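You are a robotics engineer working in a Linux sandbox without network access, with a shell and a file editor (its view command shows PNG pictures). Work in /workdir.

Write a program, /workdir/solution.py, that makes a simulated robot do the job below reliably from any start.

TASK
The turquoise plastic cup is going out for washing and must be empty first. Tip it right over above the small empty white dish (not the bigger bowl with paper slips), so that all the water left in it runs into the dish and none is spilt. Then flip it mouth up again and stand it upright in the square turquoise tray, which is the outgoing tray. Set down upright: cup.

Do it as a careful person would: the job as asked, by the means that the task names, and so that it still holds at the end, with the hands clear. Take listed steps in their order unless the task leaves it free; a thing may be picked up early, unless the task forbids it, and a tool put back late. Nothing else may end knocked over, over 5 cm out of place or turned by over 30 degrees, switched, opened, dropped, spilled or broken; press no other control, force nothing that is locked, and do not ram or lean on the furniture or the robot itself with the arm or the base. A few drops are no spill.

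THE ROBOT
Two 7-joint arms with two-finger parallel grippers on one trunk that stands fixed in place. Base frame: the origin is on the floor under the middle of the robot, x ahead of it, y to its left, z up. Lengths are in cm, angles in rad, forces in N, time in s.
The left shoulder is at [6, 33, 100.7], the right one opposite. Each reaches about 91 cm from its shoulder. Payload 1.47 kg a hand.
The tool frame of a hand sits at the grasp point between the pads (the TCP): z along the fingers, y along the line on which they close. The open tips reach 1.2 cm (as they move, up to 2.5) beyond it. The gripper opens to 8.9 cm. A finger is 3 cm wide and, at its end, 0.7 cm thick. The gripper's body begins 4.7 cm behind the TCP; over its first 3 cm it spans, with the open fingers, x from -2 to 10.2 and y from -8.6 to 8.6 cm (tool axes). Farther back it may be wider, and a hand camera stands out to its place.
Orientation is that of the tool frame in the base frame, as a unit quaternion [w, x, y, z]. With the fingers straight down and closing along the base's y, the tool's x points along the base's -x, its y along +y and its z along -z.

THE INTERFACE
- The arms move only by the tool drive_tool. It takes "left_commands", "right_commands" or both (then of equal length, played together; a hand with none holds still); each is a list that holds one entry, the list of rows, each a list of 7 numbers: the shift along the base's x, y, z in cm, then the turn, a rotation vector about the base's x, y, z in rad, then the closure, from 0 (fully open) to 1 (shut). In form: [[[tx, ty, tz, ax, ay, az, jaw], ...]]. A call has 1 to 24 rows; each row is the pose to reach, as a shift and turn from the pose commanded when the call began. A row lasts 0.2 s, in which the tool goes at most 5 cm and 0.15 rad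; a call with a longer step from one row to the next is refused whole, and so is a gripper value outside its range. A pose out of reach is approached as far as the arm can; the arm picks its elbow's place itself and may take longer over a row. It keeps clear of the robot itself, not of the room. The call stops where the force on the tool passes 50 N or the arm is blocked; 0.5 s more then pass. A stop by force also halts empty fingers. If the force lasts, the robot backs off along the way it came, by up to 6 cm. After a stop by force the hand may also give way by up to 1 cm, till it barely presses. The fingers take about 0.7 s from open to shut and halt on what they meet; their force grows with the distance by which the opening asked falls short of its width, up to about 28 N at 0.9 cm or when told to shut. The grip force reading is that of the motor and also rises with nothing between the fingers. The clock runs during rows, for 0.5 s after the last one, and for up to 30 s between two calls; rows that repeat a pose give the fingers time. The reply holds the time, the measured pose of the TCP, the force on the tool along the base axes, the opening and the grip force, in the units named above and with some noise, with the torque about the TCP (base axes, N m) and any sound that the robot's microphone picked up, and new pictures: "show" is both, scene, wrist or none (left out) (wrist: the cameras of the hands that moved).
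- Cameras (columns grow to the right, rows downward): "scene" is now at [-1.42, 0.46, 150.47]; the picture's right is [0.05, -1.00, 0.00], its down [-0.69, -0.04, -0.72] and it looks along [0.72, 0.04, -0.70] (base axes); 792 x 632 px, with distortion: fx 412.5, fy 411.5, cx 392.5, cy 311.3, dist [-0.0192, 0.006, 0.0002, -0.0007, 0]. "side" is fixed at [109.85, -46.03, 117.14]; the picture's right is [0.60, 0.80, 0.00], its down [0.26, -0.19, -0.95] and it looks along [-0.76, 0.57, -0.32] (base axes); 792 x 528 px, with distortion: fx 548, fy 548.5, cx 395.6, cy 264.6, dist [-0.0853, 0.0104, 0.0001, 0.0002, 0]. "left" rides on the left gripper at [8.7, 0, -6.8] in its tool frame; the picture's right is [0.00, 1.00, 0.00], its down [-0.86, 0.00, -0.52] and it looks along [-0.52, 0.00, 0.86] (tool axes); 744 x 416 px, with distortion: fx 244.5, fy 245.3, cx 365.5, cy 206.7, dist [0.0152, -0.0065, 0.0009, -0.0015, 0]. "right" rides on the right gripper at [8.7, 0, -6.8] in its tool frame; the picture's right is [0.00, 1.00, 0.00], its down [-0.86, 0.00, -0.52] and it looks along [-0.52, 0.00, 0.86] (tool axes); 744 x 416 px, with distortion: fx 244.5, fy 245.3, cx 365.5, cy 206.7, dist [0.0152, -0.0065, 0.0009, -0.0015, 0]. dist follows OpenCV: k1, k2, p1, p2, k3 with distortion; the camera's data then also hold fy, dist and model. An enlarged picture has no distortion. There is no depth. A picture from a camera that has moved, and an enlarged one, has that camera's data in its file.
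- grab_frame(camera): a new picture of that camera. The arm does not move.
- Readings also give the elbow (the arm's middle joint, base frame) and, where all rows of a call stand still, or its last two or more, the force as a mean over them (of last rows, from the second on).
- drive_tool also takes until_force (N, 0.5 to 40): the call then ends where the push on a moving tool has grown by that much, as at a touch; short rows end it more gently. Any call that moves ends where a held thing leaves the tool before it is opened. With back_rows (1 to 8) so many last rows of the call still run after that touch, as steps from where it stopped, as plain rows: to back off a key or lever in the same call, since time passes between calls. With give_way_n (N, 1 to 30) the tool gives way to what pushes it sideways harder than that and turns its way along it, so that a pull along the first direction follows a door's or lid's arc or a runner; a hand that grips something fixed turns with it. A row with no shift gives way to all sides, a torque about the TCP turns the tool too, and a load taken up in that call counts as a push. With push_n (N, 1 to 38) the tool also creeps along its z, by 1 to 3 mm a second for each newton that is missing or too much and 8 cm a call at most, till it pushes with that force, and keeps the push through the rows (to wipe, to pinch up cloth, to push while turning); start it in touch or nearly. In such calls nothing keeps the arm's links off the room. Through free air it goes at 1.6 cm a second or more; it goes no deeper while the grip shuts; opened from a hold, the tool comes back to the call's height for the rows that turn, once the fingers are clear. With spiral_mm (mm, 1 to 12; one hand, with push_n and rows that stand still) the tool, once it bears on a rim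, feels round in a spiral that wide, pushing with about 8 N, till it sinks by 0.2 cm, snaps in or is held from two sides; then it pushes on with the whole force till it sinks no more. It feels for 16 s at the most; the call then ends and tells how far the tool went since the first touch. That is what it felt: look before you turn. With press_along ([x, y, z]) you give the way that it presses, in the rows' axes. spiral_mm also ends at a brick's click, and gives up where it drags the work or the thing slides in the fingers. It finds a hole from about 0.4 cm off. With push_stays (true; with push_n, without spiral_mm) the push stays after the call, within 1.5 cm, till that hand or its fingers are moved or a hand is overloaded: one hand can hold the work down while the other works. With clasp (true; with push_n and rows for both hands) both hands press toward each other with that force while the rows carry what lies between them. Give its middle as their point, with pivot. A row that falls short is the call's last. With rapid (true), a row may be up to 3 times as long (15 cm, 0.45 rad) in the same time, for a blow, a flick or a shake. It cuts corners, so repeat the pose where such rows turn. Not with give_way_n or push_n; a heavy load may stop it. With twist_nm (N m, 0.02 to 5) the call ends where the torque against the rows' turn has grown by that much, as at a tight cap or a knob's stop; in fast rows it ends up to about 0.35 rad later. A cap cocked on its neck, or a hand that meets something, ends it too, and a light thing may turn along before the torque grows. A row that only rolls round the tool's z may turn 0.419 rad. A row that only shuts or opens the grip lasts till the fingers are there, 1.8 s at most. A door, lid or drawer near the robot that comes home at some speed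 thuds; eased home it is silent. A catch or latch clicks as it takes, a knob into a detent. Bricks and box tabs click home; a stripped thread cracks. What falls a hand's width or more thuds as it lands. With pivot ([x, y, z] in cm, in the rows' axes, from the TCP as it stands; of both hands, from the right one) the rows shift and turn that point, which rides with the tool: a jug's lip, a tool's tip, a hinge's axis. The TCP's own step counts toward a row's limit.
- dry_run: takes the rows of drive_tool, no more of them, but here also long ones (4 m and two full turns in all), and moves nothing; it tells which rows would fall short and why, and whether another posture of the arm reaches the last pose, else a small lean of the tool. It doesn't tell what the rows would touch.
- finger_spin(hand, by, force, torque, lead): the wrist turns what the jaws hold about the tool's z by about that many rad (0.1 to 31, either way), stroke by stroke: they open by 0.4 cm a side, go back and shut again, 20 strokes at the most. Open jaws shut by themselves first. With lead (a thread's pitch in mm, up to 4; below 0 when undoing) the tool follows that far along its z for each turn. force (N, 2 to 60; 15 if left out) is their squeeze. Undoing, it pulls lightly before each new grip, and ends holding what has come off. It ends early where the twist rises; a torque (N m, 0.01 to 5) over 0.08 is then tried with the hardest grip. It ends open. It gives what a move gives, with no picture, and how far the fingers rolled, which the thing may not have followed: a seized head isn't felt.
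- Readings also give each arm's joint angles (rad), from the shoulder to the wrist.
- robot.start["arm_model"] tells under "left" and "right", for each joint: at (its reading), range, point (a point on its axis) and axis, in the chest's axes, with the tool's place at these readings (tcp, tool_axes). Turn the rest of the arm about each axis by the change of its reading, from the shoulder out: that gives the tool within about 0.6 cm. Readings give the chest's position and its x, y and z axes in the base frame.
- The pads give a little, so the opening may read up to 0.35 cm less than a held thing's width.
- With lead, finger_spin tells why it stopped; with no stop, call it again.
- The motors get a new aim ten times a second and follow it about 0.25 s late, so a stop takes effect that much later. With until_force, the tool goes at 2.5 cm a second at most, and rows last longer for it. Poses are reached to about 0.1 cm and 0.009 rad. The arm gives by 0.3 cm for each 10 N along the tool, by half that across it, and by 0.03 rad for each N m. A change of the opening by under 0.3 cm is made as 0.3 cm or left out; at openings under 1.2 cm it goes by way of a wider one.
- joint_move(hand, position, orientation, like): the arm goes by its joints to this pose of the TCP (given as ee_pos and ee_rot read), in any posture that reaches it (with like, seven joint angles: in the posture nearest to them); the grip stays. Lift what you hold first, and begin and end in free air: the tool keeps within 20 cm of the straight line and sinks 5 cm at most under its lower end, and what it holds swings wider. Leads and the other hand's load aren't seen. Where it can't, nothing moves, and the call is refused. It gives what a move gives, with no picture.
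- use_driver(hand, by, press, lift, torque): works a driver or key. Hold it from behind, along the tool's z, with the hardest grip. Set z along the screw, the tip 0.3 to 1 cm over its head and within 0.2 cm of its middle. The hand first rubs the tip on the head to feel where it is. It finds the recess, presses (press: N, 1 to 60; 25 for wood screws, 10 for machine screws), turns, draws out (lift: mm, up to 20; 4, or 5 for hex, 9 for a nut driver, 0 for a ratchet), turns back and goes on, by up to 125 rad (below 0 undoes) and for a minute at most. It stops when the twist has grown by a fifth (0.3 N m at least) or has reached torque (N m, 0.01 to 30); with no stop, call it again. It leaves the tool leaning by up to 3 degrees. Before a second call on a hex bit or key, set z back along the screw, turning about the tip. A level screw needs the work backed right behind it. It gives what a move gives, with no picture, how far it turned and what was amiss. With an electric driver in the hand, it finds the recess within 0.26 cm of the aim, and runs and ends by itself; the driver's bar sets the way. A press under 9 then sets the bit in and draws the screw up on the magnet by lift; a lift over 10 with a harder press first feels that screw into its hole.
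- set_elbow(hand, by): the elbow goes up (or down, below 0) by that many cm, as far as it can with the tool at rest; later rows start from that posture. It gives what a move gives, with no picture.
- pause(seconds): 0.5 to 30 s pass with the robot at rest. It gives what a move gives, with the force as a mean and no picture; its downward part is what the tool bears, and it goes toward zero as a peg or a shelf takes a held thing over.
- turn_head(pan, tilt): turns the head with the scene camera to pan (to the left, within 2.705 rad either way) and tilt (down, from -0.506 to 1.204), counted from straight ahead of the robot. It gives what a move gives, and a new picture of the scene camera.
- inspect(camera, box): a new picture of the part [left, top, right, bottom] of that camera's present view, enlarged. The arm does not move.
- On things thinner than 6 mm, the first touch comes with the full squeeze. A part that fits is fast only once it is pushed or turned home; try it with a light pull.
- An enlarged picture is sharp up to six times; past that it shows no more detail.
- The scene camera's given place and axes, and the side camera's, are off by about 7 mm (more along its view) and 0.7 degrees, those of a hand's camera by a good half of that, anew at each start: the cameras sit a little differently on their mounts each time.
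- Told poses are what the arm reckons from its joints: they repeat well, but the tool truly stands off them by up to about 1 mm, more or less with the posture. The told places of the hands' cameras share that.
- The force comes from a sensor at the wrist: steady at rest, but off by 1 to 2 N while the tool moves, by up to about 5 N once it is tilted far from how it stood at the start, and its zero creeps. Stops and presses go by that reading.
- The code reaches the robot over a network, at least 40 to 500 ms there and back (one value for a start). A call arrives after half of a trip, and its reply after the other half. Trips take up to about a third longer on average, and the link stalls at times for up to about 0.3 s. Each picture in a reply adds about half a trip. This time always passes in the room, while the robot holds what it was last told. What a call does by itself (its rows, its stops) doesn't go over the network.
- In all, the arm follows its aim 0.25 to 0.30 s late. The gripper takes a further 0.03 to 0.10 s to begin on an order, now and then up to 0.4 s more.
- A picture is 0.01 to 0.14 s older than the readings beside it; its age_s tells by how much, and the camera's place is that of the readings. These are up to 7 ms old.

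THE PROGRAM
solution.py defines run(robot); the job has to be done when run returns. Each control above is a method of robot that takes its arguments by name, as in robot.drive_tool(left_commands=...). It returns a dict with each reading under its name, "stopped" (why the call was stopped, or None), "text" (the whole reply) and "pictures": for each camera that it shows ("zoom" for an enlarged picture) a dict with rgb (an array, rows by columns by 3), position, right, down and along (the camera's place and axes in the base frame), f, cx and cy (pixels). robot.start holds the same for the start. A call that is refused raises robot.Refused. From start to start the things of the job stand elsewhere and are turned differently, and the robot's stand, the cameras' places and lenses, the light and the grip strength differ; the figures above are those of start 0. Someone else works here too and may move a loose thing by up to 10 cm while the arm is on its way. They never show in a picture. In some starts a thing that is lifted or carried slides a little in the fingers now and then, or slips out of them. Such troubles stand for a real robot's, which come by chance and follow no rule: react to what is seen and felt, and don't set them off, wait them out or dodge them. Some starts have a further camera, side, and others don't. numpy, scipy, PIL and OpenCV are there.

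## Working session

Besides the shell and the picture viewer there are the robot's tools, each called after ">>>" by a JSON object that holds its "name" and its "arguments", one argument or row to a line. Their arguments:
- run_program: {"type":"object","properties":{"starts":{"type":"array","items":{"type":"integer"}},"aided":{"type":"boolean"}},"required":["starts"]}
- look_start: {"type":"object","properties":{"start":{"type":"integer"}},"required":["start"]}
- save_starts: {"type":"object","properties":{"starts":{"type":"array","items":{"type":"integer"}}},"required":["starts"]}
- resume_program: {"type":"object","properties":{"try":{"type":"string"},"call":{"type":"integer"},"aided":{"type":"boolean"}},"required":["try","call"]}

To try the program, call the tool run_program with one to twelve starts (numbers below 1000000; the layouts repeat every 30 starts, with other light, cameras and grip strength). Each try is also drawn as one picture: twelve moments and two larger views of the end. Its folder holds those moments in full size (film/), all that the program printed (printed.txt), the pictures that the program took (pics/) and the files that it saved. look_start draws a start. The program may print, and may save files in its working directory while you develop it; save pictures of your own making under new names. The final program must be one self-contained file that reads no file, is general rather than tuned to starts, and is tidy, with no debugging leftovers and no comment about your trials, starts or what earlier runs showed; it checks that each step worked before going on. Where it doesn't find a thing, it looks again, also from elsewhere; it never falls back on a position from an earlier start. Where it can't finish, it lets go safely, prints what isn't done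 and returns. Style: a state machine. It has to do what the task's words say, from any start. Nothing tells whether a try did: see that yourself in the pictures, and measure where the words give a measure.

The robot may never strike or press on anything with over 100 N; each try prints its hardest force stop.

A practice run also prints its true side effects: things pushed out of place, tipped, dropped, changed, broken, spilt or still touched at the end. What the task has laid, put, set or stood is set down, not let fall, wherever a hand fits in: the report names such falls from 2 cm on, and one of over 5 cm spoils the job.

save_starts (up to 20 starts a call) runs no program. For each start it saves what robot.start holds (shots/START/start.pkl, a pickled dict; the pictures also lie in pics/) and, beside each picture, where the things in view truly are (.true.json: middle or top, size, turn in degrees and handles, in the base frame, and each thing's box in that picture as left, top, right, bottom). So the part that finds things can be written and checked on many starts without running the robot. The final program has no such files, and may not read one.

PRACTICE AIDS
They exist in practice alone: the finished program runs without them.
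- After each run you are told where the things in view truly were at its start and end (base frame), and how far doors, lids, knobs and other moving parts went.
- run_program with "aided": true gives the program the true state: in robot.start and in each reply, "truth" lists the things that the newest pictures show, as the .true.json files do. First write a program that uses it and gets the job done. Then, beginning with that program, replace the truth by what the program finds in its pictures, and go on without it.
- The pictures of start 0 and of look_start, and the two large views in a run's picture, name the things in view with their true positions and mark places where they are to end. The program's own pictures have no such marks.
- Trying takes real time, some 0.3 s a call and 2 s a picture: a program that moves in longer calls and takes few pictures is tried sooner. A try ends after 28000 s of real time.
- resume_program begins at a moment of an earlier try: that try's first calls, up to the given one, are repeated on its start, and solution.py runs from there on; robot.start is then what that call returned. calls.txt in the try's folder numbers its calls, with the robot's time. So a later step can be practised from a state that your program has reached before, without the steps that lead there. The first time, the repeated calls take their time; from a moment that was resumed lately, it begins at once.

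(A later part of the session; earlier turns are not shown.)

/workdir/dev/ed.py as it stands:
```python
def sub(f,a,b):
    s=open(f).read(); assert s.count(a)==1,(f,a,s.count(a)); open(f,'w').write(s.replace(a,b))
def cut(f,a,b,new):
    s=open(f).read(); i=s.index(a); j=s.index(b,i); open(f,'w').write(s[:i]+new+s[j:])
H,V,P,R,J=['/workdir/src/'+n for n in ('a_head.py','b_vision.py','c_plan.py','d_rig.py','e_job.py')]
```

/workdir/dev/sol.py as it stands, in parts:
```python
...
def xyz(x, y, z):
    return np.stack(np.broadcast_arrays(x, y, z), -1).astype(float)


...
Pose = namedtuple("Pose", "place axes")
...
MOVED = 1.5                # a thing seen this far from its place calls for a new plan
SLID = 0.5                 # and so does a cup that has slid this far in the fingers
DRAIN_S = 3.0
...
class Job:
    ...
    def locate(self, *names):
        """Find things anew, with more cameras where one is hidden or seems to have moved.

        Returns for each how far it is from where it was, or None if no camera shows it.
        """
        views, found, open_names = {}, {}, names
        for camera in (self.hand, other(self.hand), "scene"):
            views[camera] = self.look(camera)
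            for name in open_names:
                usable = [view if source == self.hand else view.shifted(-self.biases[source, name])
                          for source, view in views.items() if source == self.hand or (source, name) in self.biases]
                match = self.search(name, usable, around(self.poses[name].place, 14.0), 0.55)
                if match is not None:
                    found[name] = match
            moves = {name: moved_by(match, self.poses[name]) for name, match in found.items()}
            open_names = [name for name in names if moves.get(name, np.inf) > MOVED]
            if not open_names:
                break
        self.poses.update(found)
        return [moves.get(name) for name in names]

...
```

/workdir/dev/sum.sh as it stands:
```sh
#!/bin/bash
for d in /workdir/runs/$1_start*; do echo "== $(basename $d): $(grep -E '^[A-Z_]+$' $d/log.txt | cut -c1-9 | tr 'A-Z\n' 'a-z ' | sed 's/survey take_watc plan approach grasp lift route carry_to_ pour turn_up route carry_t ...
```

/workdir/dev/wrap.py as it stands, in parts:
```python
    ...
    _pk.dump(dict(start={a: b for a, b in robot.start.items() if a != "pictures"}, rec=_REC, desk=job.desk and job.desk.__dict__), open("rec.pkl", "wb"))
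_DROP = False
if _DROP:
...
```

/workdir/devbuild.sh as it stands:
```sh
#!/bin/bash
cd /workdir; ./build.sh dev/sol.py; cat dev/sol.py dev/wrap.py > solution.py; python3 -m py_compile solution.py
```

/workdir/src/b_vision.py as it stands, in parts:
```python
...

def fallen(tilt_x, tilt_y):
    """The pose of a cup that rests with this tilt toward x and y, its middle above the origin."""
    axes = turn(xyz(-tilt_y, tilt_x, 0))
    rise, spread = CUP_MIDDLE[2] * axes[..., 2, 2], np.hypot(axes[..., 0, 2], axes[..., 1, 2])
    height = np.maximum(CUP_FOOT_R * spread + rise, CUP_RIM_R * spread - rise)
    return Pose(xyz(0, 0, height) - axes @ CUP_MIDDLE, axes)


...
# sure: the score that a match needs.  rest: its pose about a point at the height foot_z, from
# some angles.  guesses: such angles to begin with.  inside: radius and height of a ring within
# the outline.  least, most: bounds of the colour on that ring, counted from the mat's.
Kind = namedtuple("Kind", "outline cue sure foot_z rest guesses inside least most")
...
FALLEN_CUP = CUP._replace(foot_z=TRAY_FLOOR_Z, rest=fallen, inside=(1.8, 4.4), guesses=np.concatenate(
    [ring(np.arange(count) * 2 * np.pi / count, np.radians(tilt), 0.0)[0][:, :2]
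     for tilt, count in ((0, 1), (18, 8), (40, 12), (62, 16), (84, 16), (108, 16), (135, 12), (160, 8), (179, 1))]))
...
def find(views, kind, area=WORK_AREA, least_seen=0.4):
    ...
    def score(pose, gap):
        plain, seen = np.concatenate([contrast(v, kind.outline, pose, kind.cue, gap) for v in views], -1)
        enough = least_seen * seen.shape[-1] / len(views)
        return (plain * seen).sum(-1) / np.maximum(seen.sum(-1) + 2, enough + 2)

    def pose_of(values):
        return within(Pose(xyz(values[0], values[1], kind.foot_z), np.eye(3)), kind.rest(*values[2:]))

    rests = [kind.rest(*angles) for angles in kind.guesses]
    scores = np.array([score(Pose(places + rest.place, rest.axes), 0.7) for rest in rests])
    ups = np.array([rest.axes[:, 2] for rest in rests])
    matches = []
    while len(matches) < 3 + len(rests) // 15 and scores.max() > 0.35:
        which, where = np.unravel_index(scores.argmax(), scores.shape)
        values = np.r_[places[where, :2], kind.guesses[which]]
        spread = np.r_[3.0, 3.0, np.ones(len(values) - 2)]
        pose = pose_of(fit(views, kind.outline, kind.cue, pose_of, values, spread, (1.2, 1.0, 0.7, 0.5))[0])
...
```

```bash
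cd /workdir/dev && python3 - <<'E'
from ed import *
sub(V,'''def fallen(tilt_x, tilt_y):
    """The pose of a cup that rests with this tilt toward x and y, its middle above the origin."""
''','''def fallen(tilt_x, tilt_y, lift=0.0):
    """The pose of a cup with this tilt toward x and y that rests within 1 cm of the origin's height."""
''')
sub(V,'xyz(0, 0, height) - axes','xyz(0, 0, height + np.tanh(lift)) - axes')
sub(V,'np.radians(tilt), 0.0)[0][:, :2]','np.radians(tilt), 0.0)[0]')
sub(V,'''from
# some angles.  guesses: such angles to begin with.''','''from
# some values.  guesses: such values to begin with.''')
sub(V,'kind.rest(*angles) for angles in','kind.rest(*values) for values in')
E
../devbuild.sh && (python3 t28.py 015_start39 012_start39 012_start35 015_start41 015_start8 012_start41| grep -v "^  ") & sleep 3; cd /workdir/dev; python3 t25.py | grep -E "fallen|name"; wait; dev/sum.sh 015 2>/dev/null | head -0; awk '/^RECOVER/{f=1} f' ../runs/015_start41/log.txt | grep -v joint_move | cut -c1-200 | sed -n 12,62p
```

```text
015_start39 true [76.1, 29.3, 80.3] 180 | est (array([75.18, 29.16, 80.88]), 172, np.float64(0.78)) | upright None 2.9s
012_start39 true [75.4, 30.2, 80.3] 0 | est (array([74.72, 30.08, 80.35]), 2, np.float64(0.77)) | upright (array([75.42, 30.19]), np.float64(0.72)) 3.5s
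012_start35 true [68.6, -14.4, 79.6] 8 | est (array([ 68.76, -14.56,  79.18]), 10, np.float64(0.98)) | upright (array([ 68.34, -14.05]), np.float64(0.8)) 2.6s
015_start41 true [74.4, -26.4, 78.4] 85 | est (array([ 74.28, -26.57,  78.51]), 84, np.float64(0.87)) | upright None 2.7s
015_start8 true [69.2, -1.9, 78.8] 85 | est (array([69.6 , -2.09, 78.4 ]), 79, np.float64(0.96)) | upright None 2.2s
012_start41 true [63.7, -0.1, 78.8] 85 | est (array([63.82, -0.29, 78.79]), 83, np.float64(0.98)) | upright None 2.6s
('survey', 'fallen') 28 none 0 mean [0.4  0.88 1.99 2.79 0.01] max [0.71 0.97 2.41 6.21 0.07] min score 0.77
[ 60.98 -11.98  78.05] [ 0.83 -0.55  0.07] 0.9863013698630136 {'name': 'brush water cup', 'centre': [61.1, -11.8, 78.2], 'size': [7.2, 7.0, 8.5], 'yaw': -124.0, 'tilt': 85, 'foot_top_z': [74.3, 82.1]}
TAKE_WATCH
   places tray [ 0.11 -0.09] cup [-0.13 -0.15] dish [-0.24 -0.1 ] cup axis [ 0.9  -0.43  0.1 ] {'name': 'brush water cup', 'centre': [74.4, -26.4, 78.4], 'size': [7.2, 7.0, 8.5], 'yaw': 76.0, 'tilt': 
PLAN
   way right cpu 0.4 cost 6.98 pitch -2 level_heading -35 entry [-0.2   0.74  0.56  0.87 -0.37  1.44  0.67] before [-0.25  0.94  0.48  1.29 -0.47  0.84  0.76]
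APPROACH
   locate ['right'] cup moved 0.49 at [ 70.72 -24.35] err [0.14 0.23]; dish moved 0.90 at [77.32 27.42] err [0.42 0.52]; tray moved 0.57 at [ 61.45 -10.04] err [-0.05  0.46];
      drive_tool right t 140.2 [74.53, -27.3, 87.93] [-0.26  0.77  0.5   1.32 -0.39  0.97  0.72] w 8.88 0.0 F [-0.1, 0.5, -0.2] 
   locate ['right'] cup moved 0.18 at [ 70.81 -24.41] err [0.2  0.12];
      drive_tool right t 141.9 [74.56, -27.4, 87.96] [-0.27  0.77  0.5   1.32 -0.38  0.97  0.73] w 8.88 0.1 F [-0.4, -0.1, -0.4] 
      drive_tool right t 144.7 [76.12, -27.08, 79.11] [-0.2   0.94  0.43  1.27 -0.42  0.84  0.74] w 8.88 0.1 F [-0.4, 0.0, -0.4] 
GRASP
      drive_tool right t 146.4 [76.14, -27.2, 78.81] [-0.21  0.95  0.43  1.27 -0.42  0.84  0.74] w 8.88 0.1 F [-0.1, 0.3, -0.2] 
      drive_tool right t 148.1 [76.11, -27.18, 78.85] [-0.21  0.94  0.43  1.28 -0.43  0.82  0.74] w 6.96 18.3 F [-0.2, 0.2, -0.4] 
RIGHT_UP
      drive_tool right t 150.5 [76.12, -27.13, 88.5] [-0.21  0.82  0.45  1.2  -0.36  1.02  0.71] w 6.96 18.6 F [-0.4, 0.2, -0.7] 
      drive_tool right t 155.5 [70.56, -24.31, 86.9] [ 0.64  0.74 -0.22  1.9  -1.97  1.25  2.75] w 6.77 16.1 F [1.2, -1.3, 0.9] 
ROUTE
   locate ['right', 'left'] tray moved 0.66 at [ 61.66 -10.66] err [ 0.16 -0.16];
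   hold [-0.59 -0.08  5.85] pitch 8.3 err [ 0.53 -0.24 -0.07] {'yaw': 119.0, 'tilt': 2, 'foot_top_z': [81.1, 89.9]}
   way right cpu 0.3 cost 6.98 pitch -2 level_heading -35 entry [-0.2   0.74  0.56  0.87 -0.37  1.44  0.67] before [-0.25  0.94  0.48  1.29 -0.47  0.84  0.76]
LIFT
      drive_tool right t 159.2 [71.44, -24.87, 86.31] [ 0.56  0.67 -0.19  1.89 -1.92  1.05  2.63] w 6.77 16.2 F [0.8, -1.4, 0.9] 
ROUTE
   locate ['right', 'left'] tray moved 0.12 at [ 61.56 -10.72] err [ 0.06 -0.22];
   hold [-0.39 -0.09  5.67] pitch 2.3 err [ 0.28 -0.03  0.05] {'yaw': 118.0, 'tilt': 9, 'foot_top_z': [79.9, 89.8]}
   way right cpu 0.2 cost 6.98 pitch -2 level_heading -35 entry [-0.2   0.74  0.56  0.87 -0.37  1.44  0.67] before [-0.25  0.94  0.48  1.29 -0.47  0.84  0.76]
LIFT
      drive_tool right t 162.4 [70.92, -24.58, 86.22] [ 0.6   0.72 -0.21  1.89 -1.96  1.17  2.71] w 6.77 16.6 F [1.1, -1.4, 0.9] 
ROUTE
   locate ['right', 'left'] tray moved 0.04 at [ 61.52 -10.7 ] err [ 0.02 -0.2 ];
   hold [-0.29 -0.12  5.63] pitch 0.2 err [0.09 0.08 0.13] {'yaw': 119.0, 'tilt': 3, 'foot_top_z': [80.3, 89.2]}
REGRIP
      drive_tool right t 169.5 [64.51, -9.83, 86.36] [ 0.73  0.57 -0.09  2.05 -2.06  1.11  2.7 ] w 6.77 16.3 F [1.1, -0.7, 0.4] 
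      drive_tool right t 173.1 [58.14, 4.93, 86.61] [ 0.81  0.53  0.04  2.03 -2.14  0.96  2.63] w 6.48 5.7 F [0.6, -0.2, 0.1] stopped in row 13 (right hand): the held thing left the tool; the commande
   SETBACK stopped in row 13 (right hand): the held thing left the tool; the commanded pose is now the measured one
RECOVER
      pause right t 174.9 [58.13, 4.92, 86.61] [ 0.81  0.53  0.04  2.03 -2.14  0.96  2.63] w 6.48 5.3 F [0.7, 0.0, 0.2] 
      drive_tool right t 176.3 [58.13, 4.91, 86.6] [ 0.81  0.53  0.04  2.03 -2.14  0.96  2.63] w 6.48 15.6 F [0.6, 0.0, 0.6] 
LIFT
      drive_tool right t 179.7 [57.09, 4.92, 86.5] [ 0.89  0.63  0.02  2.06 -2.23  1.29  2.79] w 6.48 15.4 F [1.4, -0.1, 0.6] 
ROUTE
   locate ['right'] tray moved 0.38 at [ 61.63 -10.33] err [0.13 0.17];
   hold [-1.37  0.03  4.39] pitch 12.0 err [0.26 0.15 0.04] {'yaw': 157.0, 'tilt': 7, 'foot_top_z': [81.9, 91.3]}
   way right cpu 0.3 cost 5.03 pitch 14 put_heading 3 before [ 0.84  0.53  0.    2.02 -2.14  0.96  2.64]
LIFT
      drive_tool right t 183.3 [58.0, 4.91, 84.85] [ 0.81  0.59  0.04  2.02 -2.18  1.04  2.69] w 6.48 15.8 F [0.9, -0.2, 0.5] 
ROUTE
   locate ['right'] tray moved 0.02 at [ 61.61 -10.33] err [0.11 0.17];
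   hold [-1.44  0.07  4.51] pitch 14.6 err [ 0.26  0.11 -0.14] {'yaw': 157.0, 'tilt': 6, 'foot_top_z': [80.0, 89.5]}
   way right cpu 0.3 cost 5.03 pitch 14 put_heading 3 before [ 0.84  0.53  0.    2.02 -2.14  0.96  2.64]
REGRIP
```

>>> {"name": "run_program", "arguments": {
  "starts": [39,26,35],
  "aided": true
}}

```text
start 39: the program ran to its end; ended at 452 s after 162 calls; force stops 0; side effects: none; picture: runs/016_start39/film.png
truly, at the start (base frame, cm): brush water cup middle [60.5, 25.6, 79.9], turned -4.0 degrees; white sorting dish middle [76.1, 29.5, 77.4], turned -1.0 degrees; scrap tray top [68.3, -12.9, 75.4], turned -74.0 degrees; purple tasselled tag middle [61.0, 45.5, 83.2], turned -90.0 degrees; teal album cover middle [58.0, 49.2, 81.8], turned to -0.0 degrees (shut 0.0, open 150.0); winter mini album middle [61.6, 48.3, 82.1], turned -90.0 degrees; pocket album page middle [61.1, 45.0, 80.7], turned to 0.0 degrees (shut 0.0, open 120.0); lilac vellum scrap middle [53.6, 44.3, 75.6], its own corners [[51.5, 46.3, 75.6], [52.9, 43.4, 75.6], [55.5, 41.7, 75.6], [54.4, 45.7, 75.6]], 100% lying open; pale blue album page middle [64.4, 44.6, 81.3], turned to 0.0 degrees (shut 0.0, open 120.0); blue album back cover middle [65.7, 41.8, 81.4], turned to 0.0 degrees (shut 0.0, open 120.0); thick yarn strands middle [66.1, 49.5, 84.8], turned to -0.0 degrees (shut 0.0, open 170.0); silver yarn wrap middle [68.0, 48.9, 86.0], turned to 0.0 degrees (shut 0.0, open 170.0); round album tag middle [60.6, 52.9, 80.2], turned to 0.0 degrees (shut 0.0, open 150.0); upper yarn knot middle [69.0, 50.6, 86.0], turned to 0.0 degrees (shut 0.0, open 190.0); long yarn tassel middle [68.1, 48.3, 83.0], turned to -0.0 degrees (shut 0.0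, open 190.0); sheer ribbon end middle [71.0, 51.6, 83.5], its own corners [[70.8, 51.4, 85.6], [72.0, 52.1, 81.8], [70.9, 51.7, 81.5], [69.8, 51.2, 85.2]], 20% lying open
truly, at the end (base frame, cm): brush water cup middle [67.9, -13.0, 79.7], turned -172.0 degrees; white sorting dish middle [76.1, 29.5, 77.4], turned -1.0 degrees; scrap tray top [68.3, -12.9, 75.4], turned -74.0 degrees; button middle [58.0, -41.0, 79.9], slid to -0.0 (shut 0.0, open 0.2); purple tasselled tag middle [61.0, 45.5, 83.2], turned -90.0 degrees; teal album cover middle [58.0, 49.2, 81.8], turned to -0.0 degrees (shut 0.0, open 150.0)
truly, parts that move: teal album cover turns from 0 (shut) to 150 (open) degrees: -0 at the start, -0 to -0 on the way, -0 at the end; pocket album page turns from 0 (shut) to 120 (open) degrees: 0 at the start, 0 to 0 on the way, 0 at the end; pale blue album page turns from 0 (shut) to 120 (open) degrees: 0 at the start, 0 to 0 on the way, 0 at the end; blue album back cover turns from 0 (shut) to 120 (open) degrees: 0 at the start, 0 to 0 on the way, 0 at the end; thick yarn strands turns from 0 (shut) to 170 (open) degrees: -0 at the start, -0 to -0 on the way, -0 at the end; silver yarn wrap turns from 0 (shut) to 170 (open) degrees: 0 at the start, 0 to 0 on the way, 0 at the end; round album tag turns from 0 (shut) to 150 (open) degrees: 0 at the start, 0 to 0 on the way, 0 at the end; upper yarn knot turns from 0 (shut) to 190 (open) degrees: 0 at the start, 0 to 0 on the way, 0 at the end
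turn_up: stopped in row 17 (left hand): the held thing left the tool; the commanded pose is now the measured one
recover: the cup has left the fingers
grasp: the cup is not between the fingers
right_up: stopped in row 6 (left hand): the held thing left the tool; the commanded pose is now the measured one
recover: the cup has left the fingers
Done: the cup is empty and stands in the tray.

start 26: the program ran to its end; ended at 99 s after 56 calls; force stops 0; side effects: none; picture: runs/016_start26/film.png
truly, at the start (base frame, cm): brush water cup middle [65.7, 0.9, 79.9], turned -124.0 degrees; white sorting dish middle [71.3, 24.3, 77.4], turned -106.0 degrees; scrap tray top [56.4, -27.6, 75.4], turned 99.0 degrees; scrap tray middle [56.4, -27.6, 76.5], turned 99.0 degrees
truly, at the end (base frame, cm): brush water cup middle [54.9, -27.8, 79.7], turned -175.0 degrees; white sorting dish middle [71.3, 24.3, 77.4], turned -106.0 degrees; scrap tray top [56.4, -27.6, 75.4], turned 99.0 degrees; purple tasselled tag middle [61.0, 40.5, 83.2], turned -90.0 degrees; teal album cover middle [58.0, 44.2, 81.8], turned to -0.0 degrees (shut 0.0, open 150.0); winter mini album middle [61.6, 43.3, 82.1], turned -90.0 degrees; pocket album page middle [61.1, 40.0, 80.7], turned to 0.0 degrees (shut 0.0, open 120.0)
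truly, parts that move: blue album back cover turns from 0 (shut) to 120 (open) degrees: 0 at the start, 0 to 0 on the way, 0 at the end; pale blue album page turns from 0 (shut) to 120 (open) degrees: 0 at the start, 0 to 0 on the way, 0 at the end; silver yarn wrap turns from 0 (shut) to 170 (open) degrees: 0 at the start, 0 to 0 on the way, 0 at the end; pocket album page turns from 0 (shut) to 120 (open) degrees: 0 at the start, 0 to 0 on the way, 0 at the end; thick yarn strands turns from 0 (shut) to 170 (open) degrees: -0 at the start, -0 to -0 on the way, -0 at the end; upper yarn knot turns from 0 (shut) to 190 (open) degrees: 0 at the start, 0 to 0 on the way, 0 at the end; long yarn tassel turns from 0 (shut) to 190 (open) degrees: -0 at the start, -0 to -0 on the way, -0 at the end; teal album cover turns from 0 (shut) to 150 (open) degrees: -0 at the start, -0 to -0 on the way, -0 at the end
Done: the cup is empty and stands in the tray.

start 35: the program ran to its end; ended at 118 s after 43 calls; force stops 0; side effects: none; picture: runs/016_start35/film.png
truly, at the start (base frame, cm): brush water cup middle [55.0, 2.5, 79.9], turned 136.0 degrees; white sorting dish middle [74.4, 3.1, 77.4], turned 36.0 degrees; scrap tray top [58.3, -29.1, 75.4], turned 65.0 degrees; scrap tray middle [58.3, -29.1, 76.5], turned 65.0 degrees; purple tasselled tag middle [66.0, 35.5, 83.2], turned -90.0 degrees; lilac vellum scrap middle [58.6, 34.3, 75.6], its own corners [[56.5, 36.3, 75.6], [57.9, 33.4, 75.6], [60.5, 31.7, 75.6], [59.4, 35.7, 75.6]], 100% lying open; teal album cover middle [63.0, 39.2, 81.8], turned to -0.0 degrees (shut 0.0, open 150.0); pocket album page middle [66.1, 35.0, 80.7], turned to 0.0 degrees (shut 0.0, open 120.0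); winter mini album middle [66.6, 38.3, 82.1], turned -90.0 degrees; blue album back cover middle [70.7, 31.8, 81.4], turned to 0.0 degrees (shut 0.0, open 120.0); pale blue album page middle [69.4, 34.6, 81.3], turned to 0.0 degrees (shut 0.0, open 120.0); thick yarn strands middle [71.1, 39.5, 84.8], turned to -0.0 degrees (shut 0.0, open 170.0); silver yarn wrap middle [73.0, 38.9, 86.0], turned to 0.0 degrees (shut 0.0, open 170.0); round album tag middle [65.6, 42.9, 80.2], turned to 0.0 degrees (shut 0.0, open 150.0); long yarn tassel middle [73.1, 38.3, 83.0], turned to -0.0 degrees (shut 0.0, open 190.0); button middle [63.0, -51.0, 79.9], slid to -0.0 (shut 0.0, open 0.2)
truly, at the end (base frame, cm): brush water cup middle [58.0, -29.3, 79.7], turned 117.0 degrees; white sorting dish middle [74.4, 3.1, 77.4], turned 36.0 degrees; scrap tray top [58.3, -29.1, 75.4], turned 65.0 degrees; teal album cover middle [63.0, 39.2, 81.8], turned to -0.0 degrees (shut 0.0, open 150.0)
truly, parts that move: teal album cover turns from 0 (shut) to 150 (open) degrees: -0 at the start, -0 to -0 on the way, -0 at the end; pocket album page turns from 0 (shut) to 120 (open) degrees: 0 at the start, 0 to 0 on the way, 0 at the end; blue album back cover turns from 0 (shut) to 120 (open) degrees: 0 at the start, 0 to 0 on the way, 0 at the end; pale blue album page turns from 0 (shut) to 120 (open) degrees: 0 at the start, 0 to 0 on the way, 0 at the end; thick yarn strands turns from 0 (shut) to 170 (open) degrees: -0 at the start, -0 to -0 on the way, -0 at the end; silver yarn wrap turns from 0 (shut) to 170 (open) degrees: 0 at the start, 0 to 0 on the way, 0 at the end; round album tag turns from 0 (shut) to 150 (open) degrees: 0 at the start, 0 to 0 on the way, 0 at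 the end; long yarn tassel turns from 0 (shut) to 190 (open) degrees: -0 at the start, -0 to -0 on the way, -0 at the end
Done: the cup is empty and stands in the tray.
```

```bash
cd /workdir && awk '/^TURN_UP/{f=1} f' runs/016_start39/log.txt | grep -v "joint_move" | sed 's/drive_tool//; s/\[ *-\?[0-9.]\+ \+-\?[0-9.]\+ \+-\?[0-9.]\+ \+-\?[0-9.]\+ \+-\?[0-9.]\+ \+-\?[0-9.]\+ \+-\?[0-9.]\+ *\]//g; s/.name.: .brush water cup., //; s/.size.: [^]]*], //' | cut -c1-170 | grep -v "w [56]\.[0-9]* 0\.[0-9] F" | head -90; echo; awk '/^GRASP/{f=1} f' runs/016_start26/log.txt | grep -v "joint_move" | sed 's/drive_tool//; s/\[ *-\?[0-9.]\+ \+-\?[0-9.]\+ \+-\?[0-9.]\+ \+-\?[0-9.]\+ \+-\?[0-9.]\+ \+-\?[0-9.]\+ \+-\?[0-9.]\+ *\]//g' | cut -c1-170 | tail -32
```

```text
TURN_UP
       left t 89.1 [75.1, 32.05, 89.19]  w 6.81 19.2 F [0.2, 1.3, 3.6] 
   SETBACK stopped in row 17 (left hand): the held thing left the tool; the commanded pose is now the measured one
RECOVER
   SETBACK the cup has left the fingers
RECOVER
       left t 104.5 [74.31, 19.33, 86.37]  w 8.89 0.0 F [0.1, 1.5, 3.9] 
       left t 107.2 [74.28, 19.34, 105.11]  w 8.89 0.1 F [0.2, 1.4, 3.8] 
SURVEY
   places tray [-0.06 -0.02] cup [-0.63  0.07] dish [-0.15 -0.06] cup axis [ 0.96 -0.21  0.16] {'centre': [79.9, 11.4, 78.8], 'yaw': 93.0, 'tilt': 85, 'foot_top_z': [73.8
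TAKE_WATCH
   places tray [-0.06 -0.02] cup [-0.63  0.07] dish [-0.15 -0.06] cup axis [ 0.96 -0.21  0.16] {'centre': [79.9, 11.4, 78.8], 'yaw': 93.0, 'tilt': 85, 'foot_top_z': [73.8
PLAN
   way left cpu 2.7 cost 12.37 pitch -15 lay_heading 120 spot [57.  23.  75.6] entry  before 
APPROACH
   locate ['left'] cup moved 0.37 at [75.47 12.26] err [-0.31  0.08]; dish moved 0.12 at [76.06 29.49] err [-0.04 -0.01]; tray moved 0.18 at [ 68.42 -12.9 ] err [0.12 0. 
       left t 163.5 [73.83, 10.64, 87.4]  w 8.89 0.1 F [0.1, 1.3, 1.8] 
   locate ['left'] cup moved 1.40 at [74.07 12.19] err [-1.68  0.21];
       left t 166.4 [72.55, 10.53, 87.4]  w 8.89 0.0 F [0.0, 1.1, 1.6] 
       left t 169.5 [76.43, 11.78, 79.44]  w 8.89 0.0 F [-0.1, 1.3, 1.9] 
GRASP
       left t 173.3 [72.52, 10.5, 87.53]  w 8.89 0.0 F [0.1, 1.3, 1.7] 
   SETBACK the cup is not between the fingers
RECOVER
       left t 174.9 [72.54, 10.51, 87.5]  w 8.89 0.1 F [0.1, 1.4, 1.6] 
       left t 177.6 [72.56, 10.42, 104.97]  w 8.89 0.0 F [-0.2, 1.4, 1.9] 
SURVEY
   places tray [-0.05 -0.02] cup [-0.68  0.09] dish [-0.15 -0.05] cup axis [ 0.97 -0.21  0.12] {'centre': [79.9, 11.4, 78.8], 'yaw': 93.0, 'tilt': 85, 'foot_top_z': [73.8
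TAKE_WATCH
   places tray [-0.05 -0.02] cup [-0.68  0.09] dish [-0.15 -0.05] cup axis [ 0.97 -0.21  0.12] {'centre': [79.9, 11.4, 78.8], 'yaw': 93.0, 'tilt': 85, 'foot_top_z': [73.8
PLAN
   way left cpu 3.0 cost 12.39 pitch -15 lay_heading 120 spot [57.  23.  75.6] entry  before 
APPROACH
   locate ['left'] cup moved 0.35 at [75.38 12.26] err [-0.37  0.08]; dish moved 0.11 at [76.04 29.51] err [-0.06  0.01]; tray moved 0.14 at [ 68.38 -12.88] err [0.08 0.0
       left t 235.7 [74.07, 10.69, 87.58]  w 8.89 0.0 F [-0.5, 1.5, 1.9] 
   locate ['left'] cup moved 0.20 at [75.19 12.25] err [-0.55  0.13];
       left t 238.2 [74.01, 10.45, 87.73]  w 8.89 0.1 F [-0.2, 1.1, 2.0] 
       left t 241.2 [77.5, 11.74, 79.45]  w 8.89 0.1 F [-0.3, 1.4, 1.8] 
GRASP
       left t 243.8 [77.84, 11.64, 78.88]  w 8.89 0.0 F [-0.1, 1.0, 2.2] 
       left t 246.0 [77.82, 11.65, 78.87]  w 6.29 19.0 F [-0.2, 1.0, 2.0] 
LAY_DOWN
       left t 248.7 [77.82, 11.62, 88.5]  w 6.29 18.4 F [-0.3, 1.1, 1.4] 
       left t 252.7 [67.86, 16.6, 88.52]  w 6.19 17.0 F [0.3, -0.6, 1.6] 
       left t 256.8 [57.89, 21.42, 88.51]  w 6.03 19.2 F [0.7, -1.3, 0.5] 
       left t 258.6 [57.9, 21.45, 81.92]  w 6.03 18.8 F [0.6, -1.4, 0.7] 
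SET_DOWN
       left t 263.1 [57.92, 21.41, 78.75]  w 6.03 18.9 F [0.7, -1.5, 1.5] stopped in row 17 (left hand): the force on the tool changed by as much as was asked; the comman
RELEASE
       left t 265.0 [57.92, 21.41, 78.75]  w 7.44 0.2 F [0.4, -1.5, 0.8] 
       left t 267.8 [59.44, 18.69, 87.12]  w 7.44 0.0 F [0.4, -1.5, 0.6] 
       left t 269.7 [59.46, 18.71, 87.12]  w 8.89 0.1 F [0.4, -1.6, 0.7] 
       left t 272.4 [59.47, 18.69, 105.03]  w 8.89 0.1 F [0.6, -1.4, 0.6] 
SURVEY
   places tray [-0.08 -0.04] cup [-0.11 -0.22] dish [-0.15 -0.06] cup axis [-0.53  0.84  0.1 ] {'centre': [56.1, 23.6, 78.8], 'yaw': -141.0, 'tilt': 85, 'foot_top_z': [73
TAKE_WATCH
   places tray [-0.08 -0.04] cup [-0.11 -0.22] dish [-0.15 -0.06] cup axis [-0.53  0.84  0.1 ] {'centre': [56.1, 23.6, 78.8], 'yaw': -141.0, 'tilt': 85, 'foot_top_z': [73
PLAN
   way left cpu 2.2 cost 1.23 pitch 15 level_heading 28 put_heading -18 entry  before 
APPROACH
   locate ['left'] cup moved 0.31 at [58.12 19.9 ] err [-0.1  -0.04]; dish moved 0.19 at [75.77 29.49] err [-0.33 -0.01]; tray moved 0.22 at [ 68.09 -13.13] err [-0.21 -0
       left t 323.3 [52.13, 24.93, 88.22]  w 8.89 0.0 F [-0.3, 1.0, 1.6] 
   locate ['left'] cup moved 0.29 at [58.19 20.04] err [-0.2  -0.01];
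       left t 326.0 [51.87, 24.72, 88.11]  w 8.89 0.1 F [-0.1, 1.1, 1.4] 
       left t 329.1 [54.88, 24.96, 79.64]  w 8.89 0.0 F [-0.4, 1.0, 1.6] 
GRASP
       left t 331.6 [55.17, 25.01, 79.11]  w 8.89 0.1 F [-0.4, 1.0, 1.6] 
       left t 333.6 [55.16, 25.01, 79.13]  w 6.97 18.6 F [-0.3, 0.8, 1.9] 
RIGHT_UP
   SETBACK stopped in row 6 (left hand): the held thing left the tool; the commanded pose is now the measured one
RECOVER
   SETBACK the cup has left the fingers
RECOVER
       left t 346.4 [55.14, 24.99, 85.68]  w 8.84 0.0 F [-0.2, 1.1, 1.3] 
       left t 349.0 [55.11, 24.93, 105.01]  w 8.84 0.1 F [0.1, 0.9, 1.5] 
SURVEY
   places tray [-0.08 -0.03] cup [-0.18 -0.12] dish [-0.14 -0.06] cup axis [-0.5   0.85  0.13] {'centre': [58.6, 24.9, 78.8], 'yaw': 6.0, 'tilt': 85, 'foot_top_z': [74.2,
TAKE_WATCH
   places tray [-0.08 -0.03] cup [-0.18 -0.12] dish [-0.14 -0.06] cup axis [-0.5   0.85  0.13] {'centre': [58.6, 24.9, 78.8], 'yaw': 6.0, 'tilt': 85, 'foot_top_z': [74.2,
PLAN
   way left cpu 3.0 cost 1.20 pitch 15 level_heading 30 put_heading -18 entry  before 
APPROACH
   locate ['left'] cup moved 0.35 at [60.5  21.25] err [-0.1   0.06]; dish moved 0.17 at [75.8  29.51] err [-0.3   0.01]; tray moved 0.40 at [ 67.86 -13.11] err [-0.44 -0
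       left t 397.9 [55.0, 26.4, 88.41]  w 8.84 0.0 F [-0.1, 1.0, 1.4] 
   locate ['left'] cup moved 0.39 at [60.6  21.44] err [-0.24  0.11];
       left t 400.7 [54.74, 26.14, 88.38]  w 8.84 0.1 F [-0.2, 0.9, 1.3] 
       left t 403.8 [57.32, 26.41, 79.79]  w 8.84 0.2 F [-0.2, 0.9, 1.6] 
GRASP
       left t 406.3 [57.76, 26.44, 78.93]  w 8.84 0.1 F [-0.2, 0.9, 1.3] 
       left t 408.2 [57.74, 26.44, 78.95]  w 6.84 19.2 F [-0.5, 0.6, 1.6] 

TURN_UP
       right t 67.7 [72.46, 19.94, 89.12]  w 6.91 18.0 F [1.7, -1.1, -4.7] 
       right t 71.9 [67.04, 9.65, 86.79]  w 6.85 16.7 F [1.4, -0.8, -4.5] 
   way right cpu 0.1 cost 7.51 pitch 14 pour_heading 23 side -1.0 aim [0. 0.] aside [ -4.97 -12.01   0.  ]
ROUTE
   locate ['right', 'left', 'scene'] tray moved None at [ 55.98 -27.87] err [-0.42 -0.27];
   hold [-0.53 -0.12  6.01] pitch 14.9 err [ 0.    0.17 -0.17] {'yaw': -102.0, 'tilt': 1, 'foot_top_z': [80.9, 89.5]}
   way right cpu 0.3 cost 0.98 pitch 15 put_heading -44 before 
CARRY_TO_TRAY
       right t 76.5 [61.33, -8.98, 86.59]  w 6.85 16.6 F [1.4, -0.8, -3.9] 
       right t 80.3 [55.54, -27.54, 86.41]  w 6.72 16.4 F [1.4, -1.2, -3.0] 
   locate ['right', 'left'] tray moved 0.51 at [ 56.45 -27.68] err [ 0.05 -0.08];
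   hold [-0.53 -0.12  5.43] pitch 14.9 err [ 0.2  -0.13  0.13] {'yaw': -172.0, 'tilt': 1, 'foot_top_z': [80.7, 89.4]}
ROUTE
   locate ['right', 'left'] tray moved 0.09 at [ 56.37 -27.73] err [-0.03 -0.13];
   hold [-0.53 -0.12  5.43] pitch 14.9 err [ 0.2  -0.13  0.13] {'yaw': -172.0, 'tilt': 1, 'foot_top_z': [80.7, 89.4]}
   way right cpu 0.3 cost 2.46 pitch 15 put_heading -48 before 
CARRY_TO_TRAY
       right t 82.6 [55.96, -27.39, 85.89]  w 6.72 16.1 F [1.3, -1.2, -2.7] 
   locate ['right', 'left'] tray moved 1.16 at [ 55.22 -27.91] err [-1.18 -0.31];
   hold [-0.53 -0.12  5.43] pitch 14.9 err [ 0.21 -0.01  0.22] {'yaw': -175.0, 'tilt': 1, 'foot_top_z': [80.2, 88.8]}
       right t 84.3 [54.7, -27.64, 85.83]  w 6.72 15.7 F [1.2, -1.3, -2.4] 
SET_DOWN
       right t 87.9 [54.73, -27.63, 81.11]  w 6.72 16.0 F [1.8, -1.1, -1.7] stopped in row 15 (right hand): the force on the tool changed by as much as was asked; the com
RELEASE
       right t 89.3 [54.73, -27.63, 81.11]  w 8.13 0.1 F [1.7, -1.2, -2.2] 
       right t 91.7 [48.93, -21.1, 83.44]  w 8.13 0.1 F [1.2, -1.0, -2.4] 
       right t 93.1 [48.93, -21.1, 83.43]  w 8.9 0.1 F [1.2, -1.1, -2.3] 
       right t 95.6 [48.93, -21.19, 105.0]  w 8.9 0.1 F [1.7, -1.3, -2.4] 
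CHECK
   locate ['right', 'left'] cup moved 0.60 at [ 54.6  -28.13] err [-0.3  -0.33]; tray moved 1.03 at [ 56.25 -27.98] err [-0.15 -0.38];
FINISH
```

```bash
cd /workdir/dev && python3 - <<'E'
from ed import *
sub(J,'''        self.poses.update(found)
''','''        for name, match in found.items():
            old, trust = self.poses[name].place, 1.0 if moves[name] > MOVED else TRUST
            self.poses[name] = Pose(old + trust * (match.place - old), match.axes)
''')
sub(J,'''SLID = 0.5 ''','''TRUST = 0.4                # of a lesser difference, which is partly error, this share is believed
SLID = 0.5 ''')
sub(J,'# and so does a cup that has slid this far in the fingers','# a cup that has slid this far in the fingers calls for a new plan')
E
cat > lg.sh <<'E'
#!/bin/bash
# lg.sh run fromSTATE nlines
awk "/^$2/{f=1} f" /workdir/runs/$1/log.txt | grep -v "joint_move" | sed 's/drive_tool//; s/\[ *-\?[0-9.]\+ \+-\?[0-9.]\+ \+-\?[0-9.]\+ \+-\?[0-9.]\+ \+-\?[0-9.]\+ \+-\?[0-9.]\+ \+-\?[0-9.]\+ *\]//g; s/.name.: .brush water cup., //; s/.size.: [^]]*], //' | cut -c1-${4:-170} | grep -v "w [56]\.[0-9]* 0\.[0-9] F.*\] $" | head -${3:-60}
E
chmod +x lg.sh; sed -i 's/^_DROP = False/_DROP = True/' wrap.py; ../devbuild.sh
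```

```text
(no output)
```

>>> {"name": "run_program", "arguments": {
  "starts": [0,1,3,4,7,12],
  "aided": true
}}

```text
start 0: the program ran to its end; ended at 554 s after 245 calls; force stops 0; side effects: water cup tipped; picture: runs/017_start0/film.png
truly, at the start (base frame, cm): brush water cup middle [70.9, 6.9, 79.9], turned -40.0 degrees; white sorting dish middle [52.4, 18.0, 77.4], turned -139.0 degrees; scrap tray top [55.1, -15.8, 75.4], turned -144.0 degrees; scrap tray middle [55.1, -15.8, 76.5], turned -144.0 degrees; purple tasselled tag middle [61.0, 40.5, 83.2], turned -90.0 degrees
truly, at the end (base frame, cm): brush water cup middle [56.3, -1.9, 78.8], turned -56.0 degrees; white sorting dish middle [52.4, 18.0, 77.4], turned -139.0 degrees; scrap tray top [55.1, -15.8, 75.4], turned -144.0 degrees; purple tasselled tag middle [61.0, 40.5, 83.2], turned -90.0 degrees; teal album cover middle [58.0, 44.2, 81.8], turned to -0.0 degrees (shut 0.0, open 150.0); winter mini album middle [61.6, 43.3, 82.1], turned -90.0 degrees; pocket album page middle [61.1, 40.0, 80.7], turned to 0.0 degrees (shut 0.0, open 120.0)
truly, parts that move: blue album back cover turns from 0 (shut) to 120 (open) degrees: 0 at the start, 0 to 0 on the way, 0 at the end; pale blue album page turns from 0 (shut) to 120 (open) degrees: 0 at the start, 0 to 0 on the way, 0 at the end; silver yarn wrap turns from 0 (shut) to 170 (open) degrees: 0 at the start, 0 to 0 on the way, 0 at the end; pocket album page turns from 0 (shut) to 120 (open) degrees: 0 at the start, 0 to 0 on the way, 0 at the end; thick yarn strands turns from 0 (shut) to 170 (open) degrees: -0 at the start, -0 to -0 on the way, -0 at the end; upper yarn knot turns from 0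 (shut) to 190 (open) degrees: 0 at the start, 0 to 0 on the way, 0 at the end; long yarn tassel turns from 0 (shut) to 190 (open) degrees: -0 at the start, -0 to -0 on the way, -0 at the end; teal album cover turns from 0 (shut) to 150 (open) degrees: -0 at the start, -0 to -0 on the way, -0 at the end
pour: stopped in row 15 (left hand): the held thing left the tool; the commanded pose is now the measured one
recover: the cup has left the fingers
The cup fell over before it was emptied, so its water is not all in the dish.
grasp: the cup is not between the fingers
The cup fell over before it was emptied, so its water is not all in the dish.
The cup fell over before it was emptied, so its water is not all in the dish.
right_up: stopped in row 8 (left hand): the held thing left the tool; the commanded pose is now the measured one
recover: the cup has left the fingers
The cup fell over before it was emptied, so its water is not all in the dish.
pour: stopped in row 19 (left hand): the held thing left the tool; the commanded pose is now the measured one
pour: stopped in row 13 (left hand): the held thing left the tool; the commanded pose is now the measured one
recover: the cup has left the fingers
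The cup fell over before it was emptied, so its water is not all in the dish.
Not found on the desk: cup
Not done: the cup is not standing in the tray, and it is not emptied.

start 1: the program ran to its end; ended at 173 s after 92 calls; force stops 0; side effects: sorting dish was pushed out of place; picture: runs/017_start1/film.png
truly, at the start (base frame, cm): brush water cup middle [50.0, 17.8, 79.9], turned 27.0 degrees; white sorting dish middle [63.9, 3.0, 77.4], turned -175.0 degrees; scrap tray top [77.0, -13.9, 75.4], turned -110.0 degrees
truly, at the end (base frame, cm): brush water cup middle [77.1, -14.1, 79.7], turned -17.0 degrees; white sorting dish middle [50.6, 19.3, 77.4], turned -154.0 degrees; scrap tray top [77.0, -13.9, 75.4], turned -110.0 degrees; purple tasselled tag middle [61.0, 40.5, 83.2], turned -90.0 degrees; teal album cover middle [58.0, 44.2, 81.8], turned to -0.0 degrees (shut 0.0, open 150.0); winter mini album middle [61.6, 43.3, 82.1], turned -90.0 degrees; pocket album page middle [61.1, 40.0, 80.7], turned to 0.0 degrees (shut 0.0, open 120.0)
truly, parts that move: blue album back cover turns from 0 (shut) to 120 (open) degrees: 0 at the start, 0 to 0 on the way, 0 at the end; pale blue album page turns from 0 (shut) to 120 (open) degrees: 0 at the start, 0 to 0 on the way, 0 at the end; silver yarn wrap turns from 0 (shut) to 170 (open) degrees: 0 at the start, 0 to 0 on the way, 0 at the end; pocket album page turns from 0 (shut) to 120 (open) degrees: 0 at the start, 0 to 0 on the way, 0 at the end; thick yarn strands turns from 0 (shut) to 170 (open) degrees: -0 at the start, -0 to -0 on the way, -0 at the end; upper yarn knot turns from 0 (shut) to 190 (open) degrees: 0 at the start, 0 to 0 on the way, 0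 at the end; long yarn tassel turns from 0 (shut) to 190 (open) degrees: -0 at the start, -0 to -0 on the way, -0 at the end; teal album cover turns from 0 (shut) to 150 (open) degrees: -0 at the start, -0 to -0 on the way, -0 at the end
carry_to_tray: test drop
Done: the cup is empty and stands in the tray.

start 3: the program ran to its end; ended at 179 s after 78 calls; force stops 0; side effects: none; picture: runs/017_start3/film.png
truly, at the start (base frame, cm): brush water cup middle [51.2, -0.4, 79.9], turned -49.0 degrees; white sorting dish middle [75.5, 4.3, 77.4], turned -79.0 degrees; scrap tray top [52.2, -20.5, 75.4], turned -149.0 degrees; scrap tray middle [52.2, -20.5, 76.5], turned -149.0 degrees
truly, at the end (base frame, cm): brush water cup middle [52.0, -20.9, 79.7], turned -50.0 degrees; white sorting dish middle [75.5, 4.3, 77.4], turned -79.0 degrees; scrap tray top [52.2, -20.5, 75.4], turned -149.0 degrees; purple tasselled tag middle [61.0, 40.5, 83.2], turned -90.0 degrees; teal album cover middle [58.0, 44.2, 81.8], turned to -0.0 degrees (shut 0.0, open 150.0); winter mini album middle [61.6, 43.3, 82.1], turned -90.0 degrees; pocket album page middle [61.1, 40.0, 80.7], turned to 0.0 degrees (shut 0.0, open 120.0)
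truly, parts that move: blue album back cover turns from 0 (shut) to 120 (open) degrees: 0 at the start, 0 to 0 on the way, 0 at the end; pale blue album page turns from 0 (shut) to 120 (open) degrees: 0 at the start, 0 to 0 on the way, 0 at the end; silver yarn wrap turns from 0 (shut) to 170 (open) degrees: 0 at the start, 0 to 0 on the way, 0 at the end; pocket album page turns from 0 (shut) to 120 (open) degrees: 0 at the start, 0 to 0 on the way, 0 at the end; thick yarn strands turns from 0 (shut) to 170 (open) degrees: -0 at the start, -0 to -0 on the way, -0 at the end; upper yarn knot turns from 0 (shut) to 190 (open) degrees: 0 at the start, 0 to 0 on the way, 0 at the end; long yarn tassel turns from 0 (shut) to 190 (open) degrees: -0 at the start, -0 to -0 on the way, -0 at the end; teal album cover turns from 0 (shut) to 150 (open) degrees: -0 at the start, -0 to -0 on the way, -0 at the end
carry_to_tray: test drop
Done: the cup is empty and stands in the tray.

start 4: the program ran to its end; ended at 151 s after 84 calls; force stops 0; side effects: none; picture: runs/017_start4/film.png
truly, at the start (base frame, cm): brush water cup middle [60.1, 19.8, 79.9], turned -26.0 degrees; white sorting dish middle [77.8, 24.2, 77.4], turned -114.0 degrees; scrap tray top [56.7, -14.5, 75.4], turned 143.0 degrees; scrap tray middle [56.7, -14.5, 76.5], turned 143.0 degrees
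truly, at the end (base frame, cm): brush water cup middle [56.7, -14.7, 79.7], turned -74.0 degrees; white sorting dish middle [77.8, 24.2, 77.4], turned -114.0 degrees; scrap tray top [56.7, -14.6, 75.4], turned 143.0 degrees
truly, parts that move: blue album back cover turns from 0 (shut) to 120 (open) degrees: 0 at the start, 0 to 0 on the way, 0 at the end; pale blue album page turns from 0 (shut) to 120 (open) degrees: 0 at the start, 0 to 0 on the way, 0 at the end; pocket album page turns from 0 (shut) to 120 (open) degrees: 0 at the start, 0 to 0 on the way, 0 at the end; silver yarn wrap turns from 0 (shut) to 170 (open) degrees: 0 at the start, 0 to 0 on the way, 0 at the end; thick yarn strands turns from 0 (shut) to 170 (open) degrees: -0 at the start, -0 to -0 on the way, -0 at the end; teal album cover turns from 0 (shut) to 150 (open) degrees: -0 at the start, -0 to -0 on the way, -0 at the end; long yarn tassel turns from 0 (shut) to 190 (open) degrees: -0 at the start, -0 to -0 on the way, -0 at the end; upper yarn knot turns from 0 (shut) to 190 (open) degrees: 0 at the start, 0 to 0 on the way, 0 at the end
carry_to_tray: test drop
Done: the cup is empty and stands in the tray.

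start 7: the program ran to its end; ended at 209 s after 97 calls; force stops 0; side effects: none; picture: runs/017_start7/film.png
truly, at the start (base frame, cm): brush water cup middle [68.9, 9.2, 79.9], turned -21.0 degrees; white sorting dish middle [63.9, 24.2, 77.4], turned -26.0 degrees; scrap tray top [82.5, -10.4, 75.4], turned -167.0 degrees
truly, at the end (base frame, cm): brush water cup middle [82.7, -10.5, 79.7], turned -12.0 degrees; white sorting dish middle [63.9, 24.2, 77.4], turned -26.0 degrees; scrap tray top [82.5, -10.4, 75.4], turned -167.0 degrees
truly, parts that move: blue album back cover turns from 0 (shut) to 120 (open) degrees: 0 at the start, 0 to 0 on the way, 0 at the end; pale blue album page turns from 0 (shut) to 120 (open) degrees: 0 at the start, 0 to 0 on the way, 0 at the end; pocket album page turns from 0 (shut) to 120 (open) degrees: 0 at the start, 0 to 0 on the way, 0 at the end; silver yarn wrap turns from 0 (shut) to 170 (open) degrees: 0 at the start, 0 to 0 on the way, 0 at the end; thick yarn strands turns from 0 (shut) to 170 (open) degrees: -0 at the start, -0 to -0 on the way, -0 at the end; teal album cover turns from 0 (shut) to 150 (open) degrees: -0 at the start, -0 to -0 on the way, -0 at the end; long yarn tassel turns from 0 (shut) to 190 (open) degrees: -0 at the start, -0 to -0 on the way, -0 at the end; upper yarn knot turns from 0 (shut) to 190 (open) degrees: 0 at the start, 0 to 0 on the way, 0 at the end
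carry_to_tray: test drop
Done: the cup is empty and stands in the tray.

start 12: the program ran to its end; ended at 185 s after 88 calls; force stops 0; side effects: sorting dish was pushed out of place; picture: runs/017_start12/film.png
truly, at the start (base frame, cm): brush water cup middle [74.9, 0.6, 79.9], turned -66.0 degrees; white sorting dish middle [60.2, 0.5, 77.4], turned 145.0 degrees; scrap tray top [55.8, -22.4, 75.4], turned -90.0 degrees; scrap tray middle [55.8, -22.4, 76.5], turned -90.0 degrees; button middle [63.0, -46.0, 79.9], slid to -0.0 (shut 0.0, open 0.2)
truly, at the end (base frame, cm): brush water cup middle [55.8, -22.3, 79.7], turned -77.0 degrees; white sorting dish middle [66.4, 20.3, 77.4], turned 107.0 degrees; scrap tray top [55.8, -22.4, 75.4], turned -90.0 degrees
truly, parts that move: button slides from 0 (shut) to 2 (open) mm: -0 at the start, -0 to -0 on the way, -0 at the end; blue album back cover turns from 0 (shut) to 120 (open) degrees: 0 at the start, 0 to 0 on the way, 0 at the end; pale blue album page turns from 0 (shut) to 120 (open) degrees: 0 at the start, 0 to 0 on the way, 0 at the end; pocket album page turns from 0 (shut) to 120 (open) degrees: 0 at the start, 0 to 0 on the way, 0 at the end; silver yarn wrap turns from 0 (shut) to 170 (open) degrees: 0 at the start, 0 to 0 on the way, 0 at the end; thick yarn strands turns from 0 (shut) to 170 (open) degrees: -0 at the start, -0 to -0 on the way, -0 at the end; teal album cover turns from 0 (shut) to 150 (open) degrees: -0 at the start, -0 to -0 on the way, -0 at the end; long yarn tassel turns from 0 (shut) to 190 (open) degrees: -0 at the start, -0 to -0 on the way, -0 at the end
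carry_to_tray: test drop
Done: the cup is empty and stands in the tray.
```

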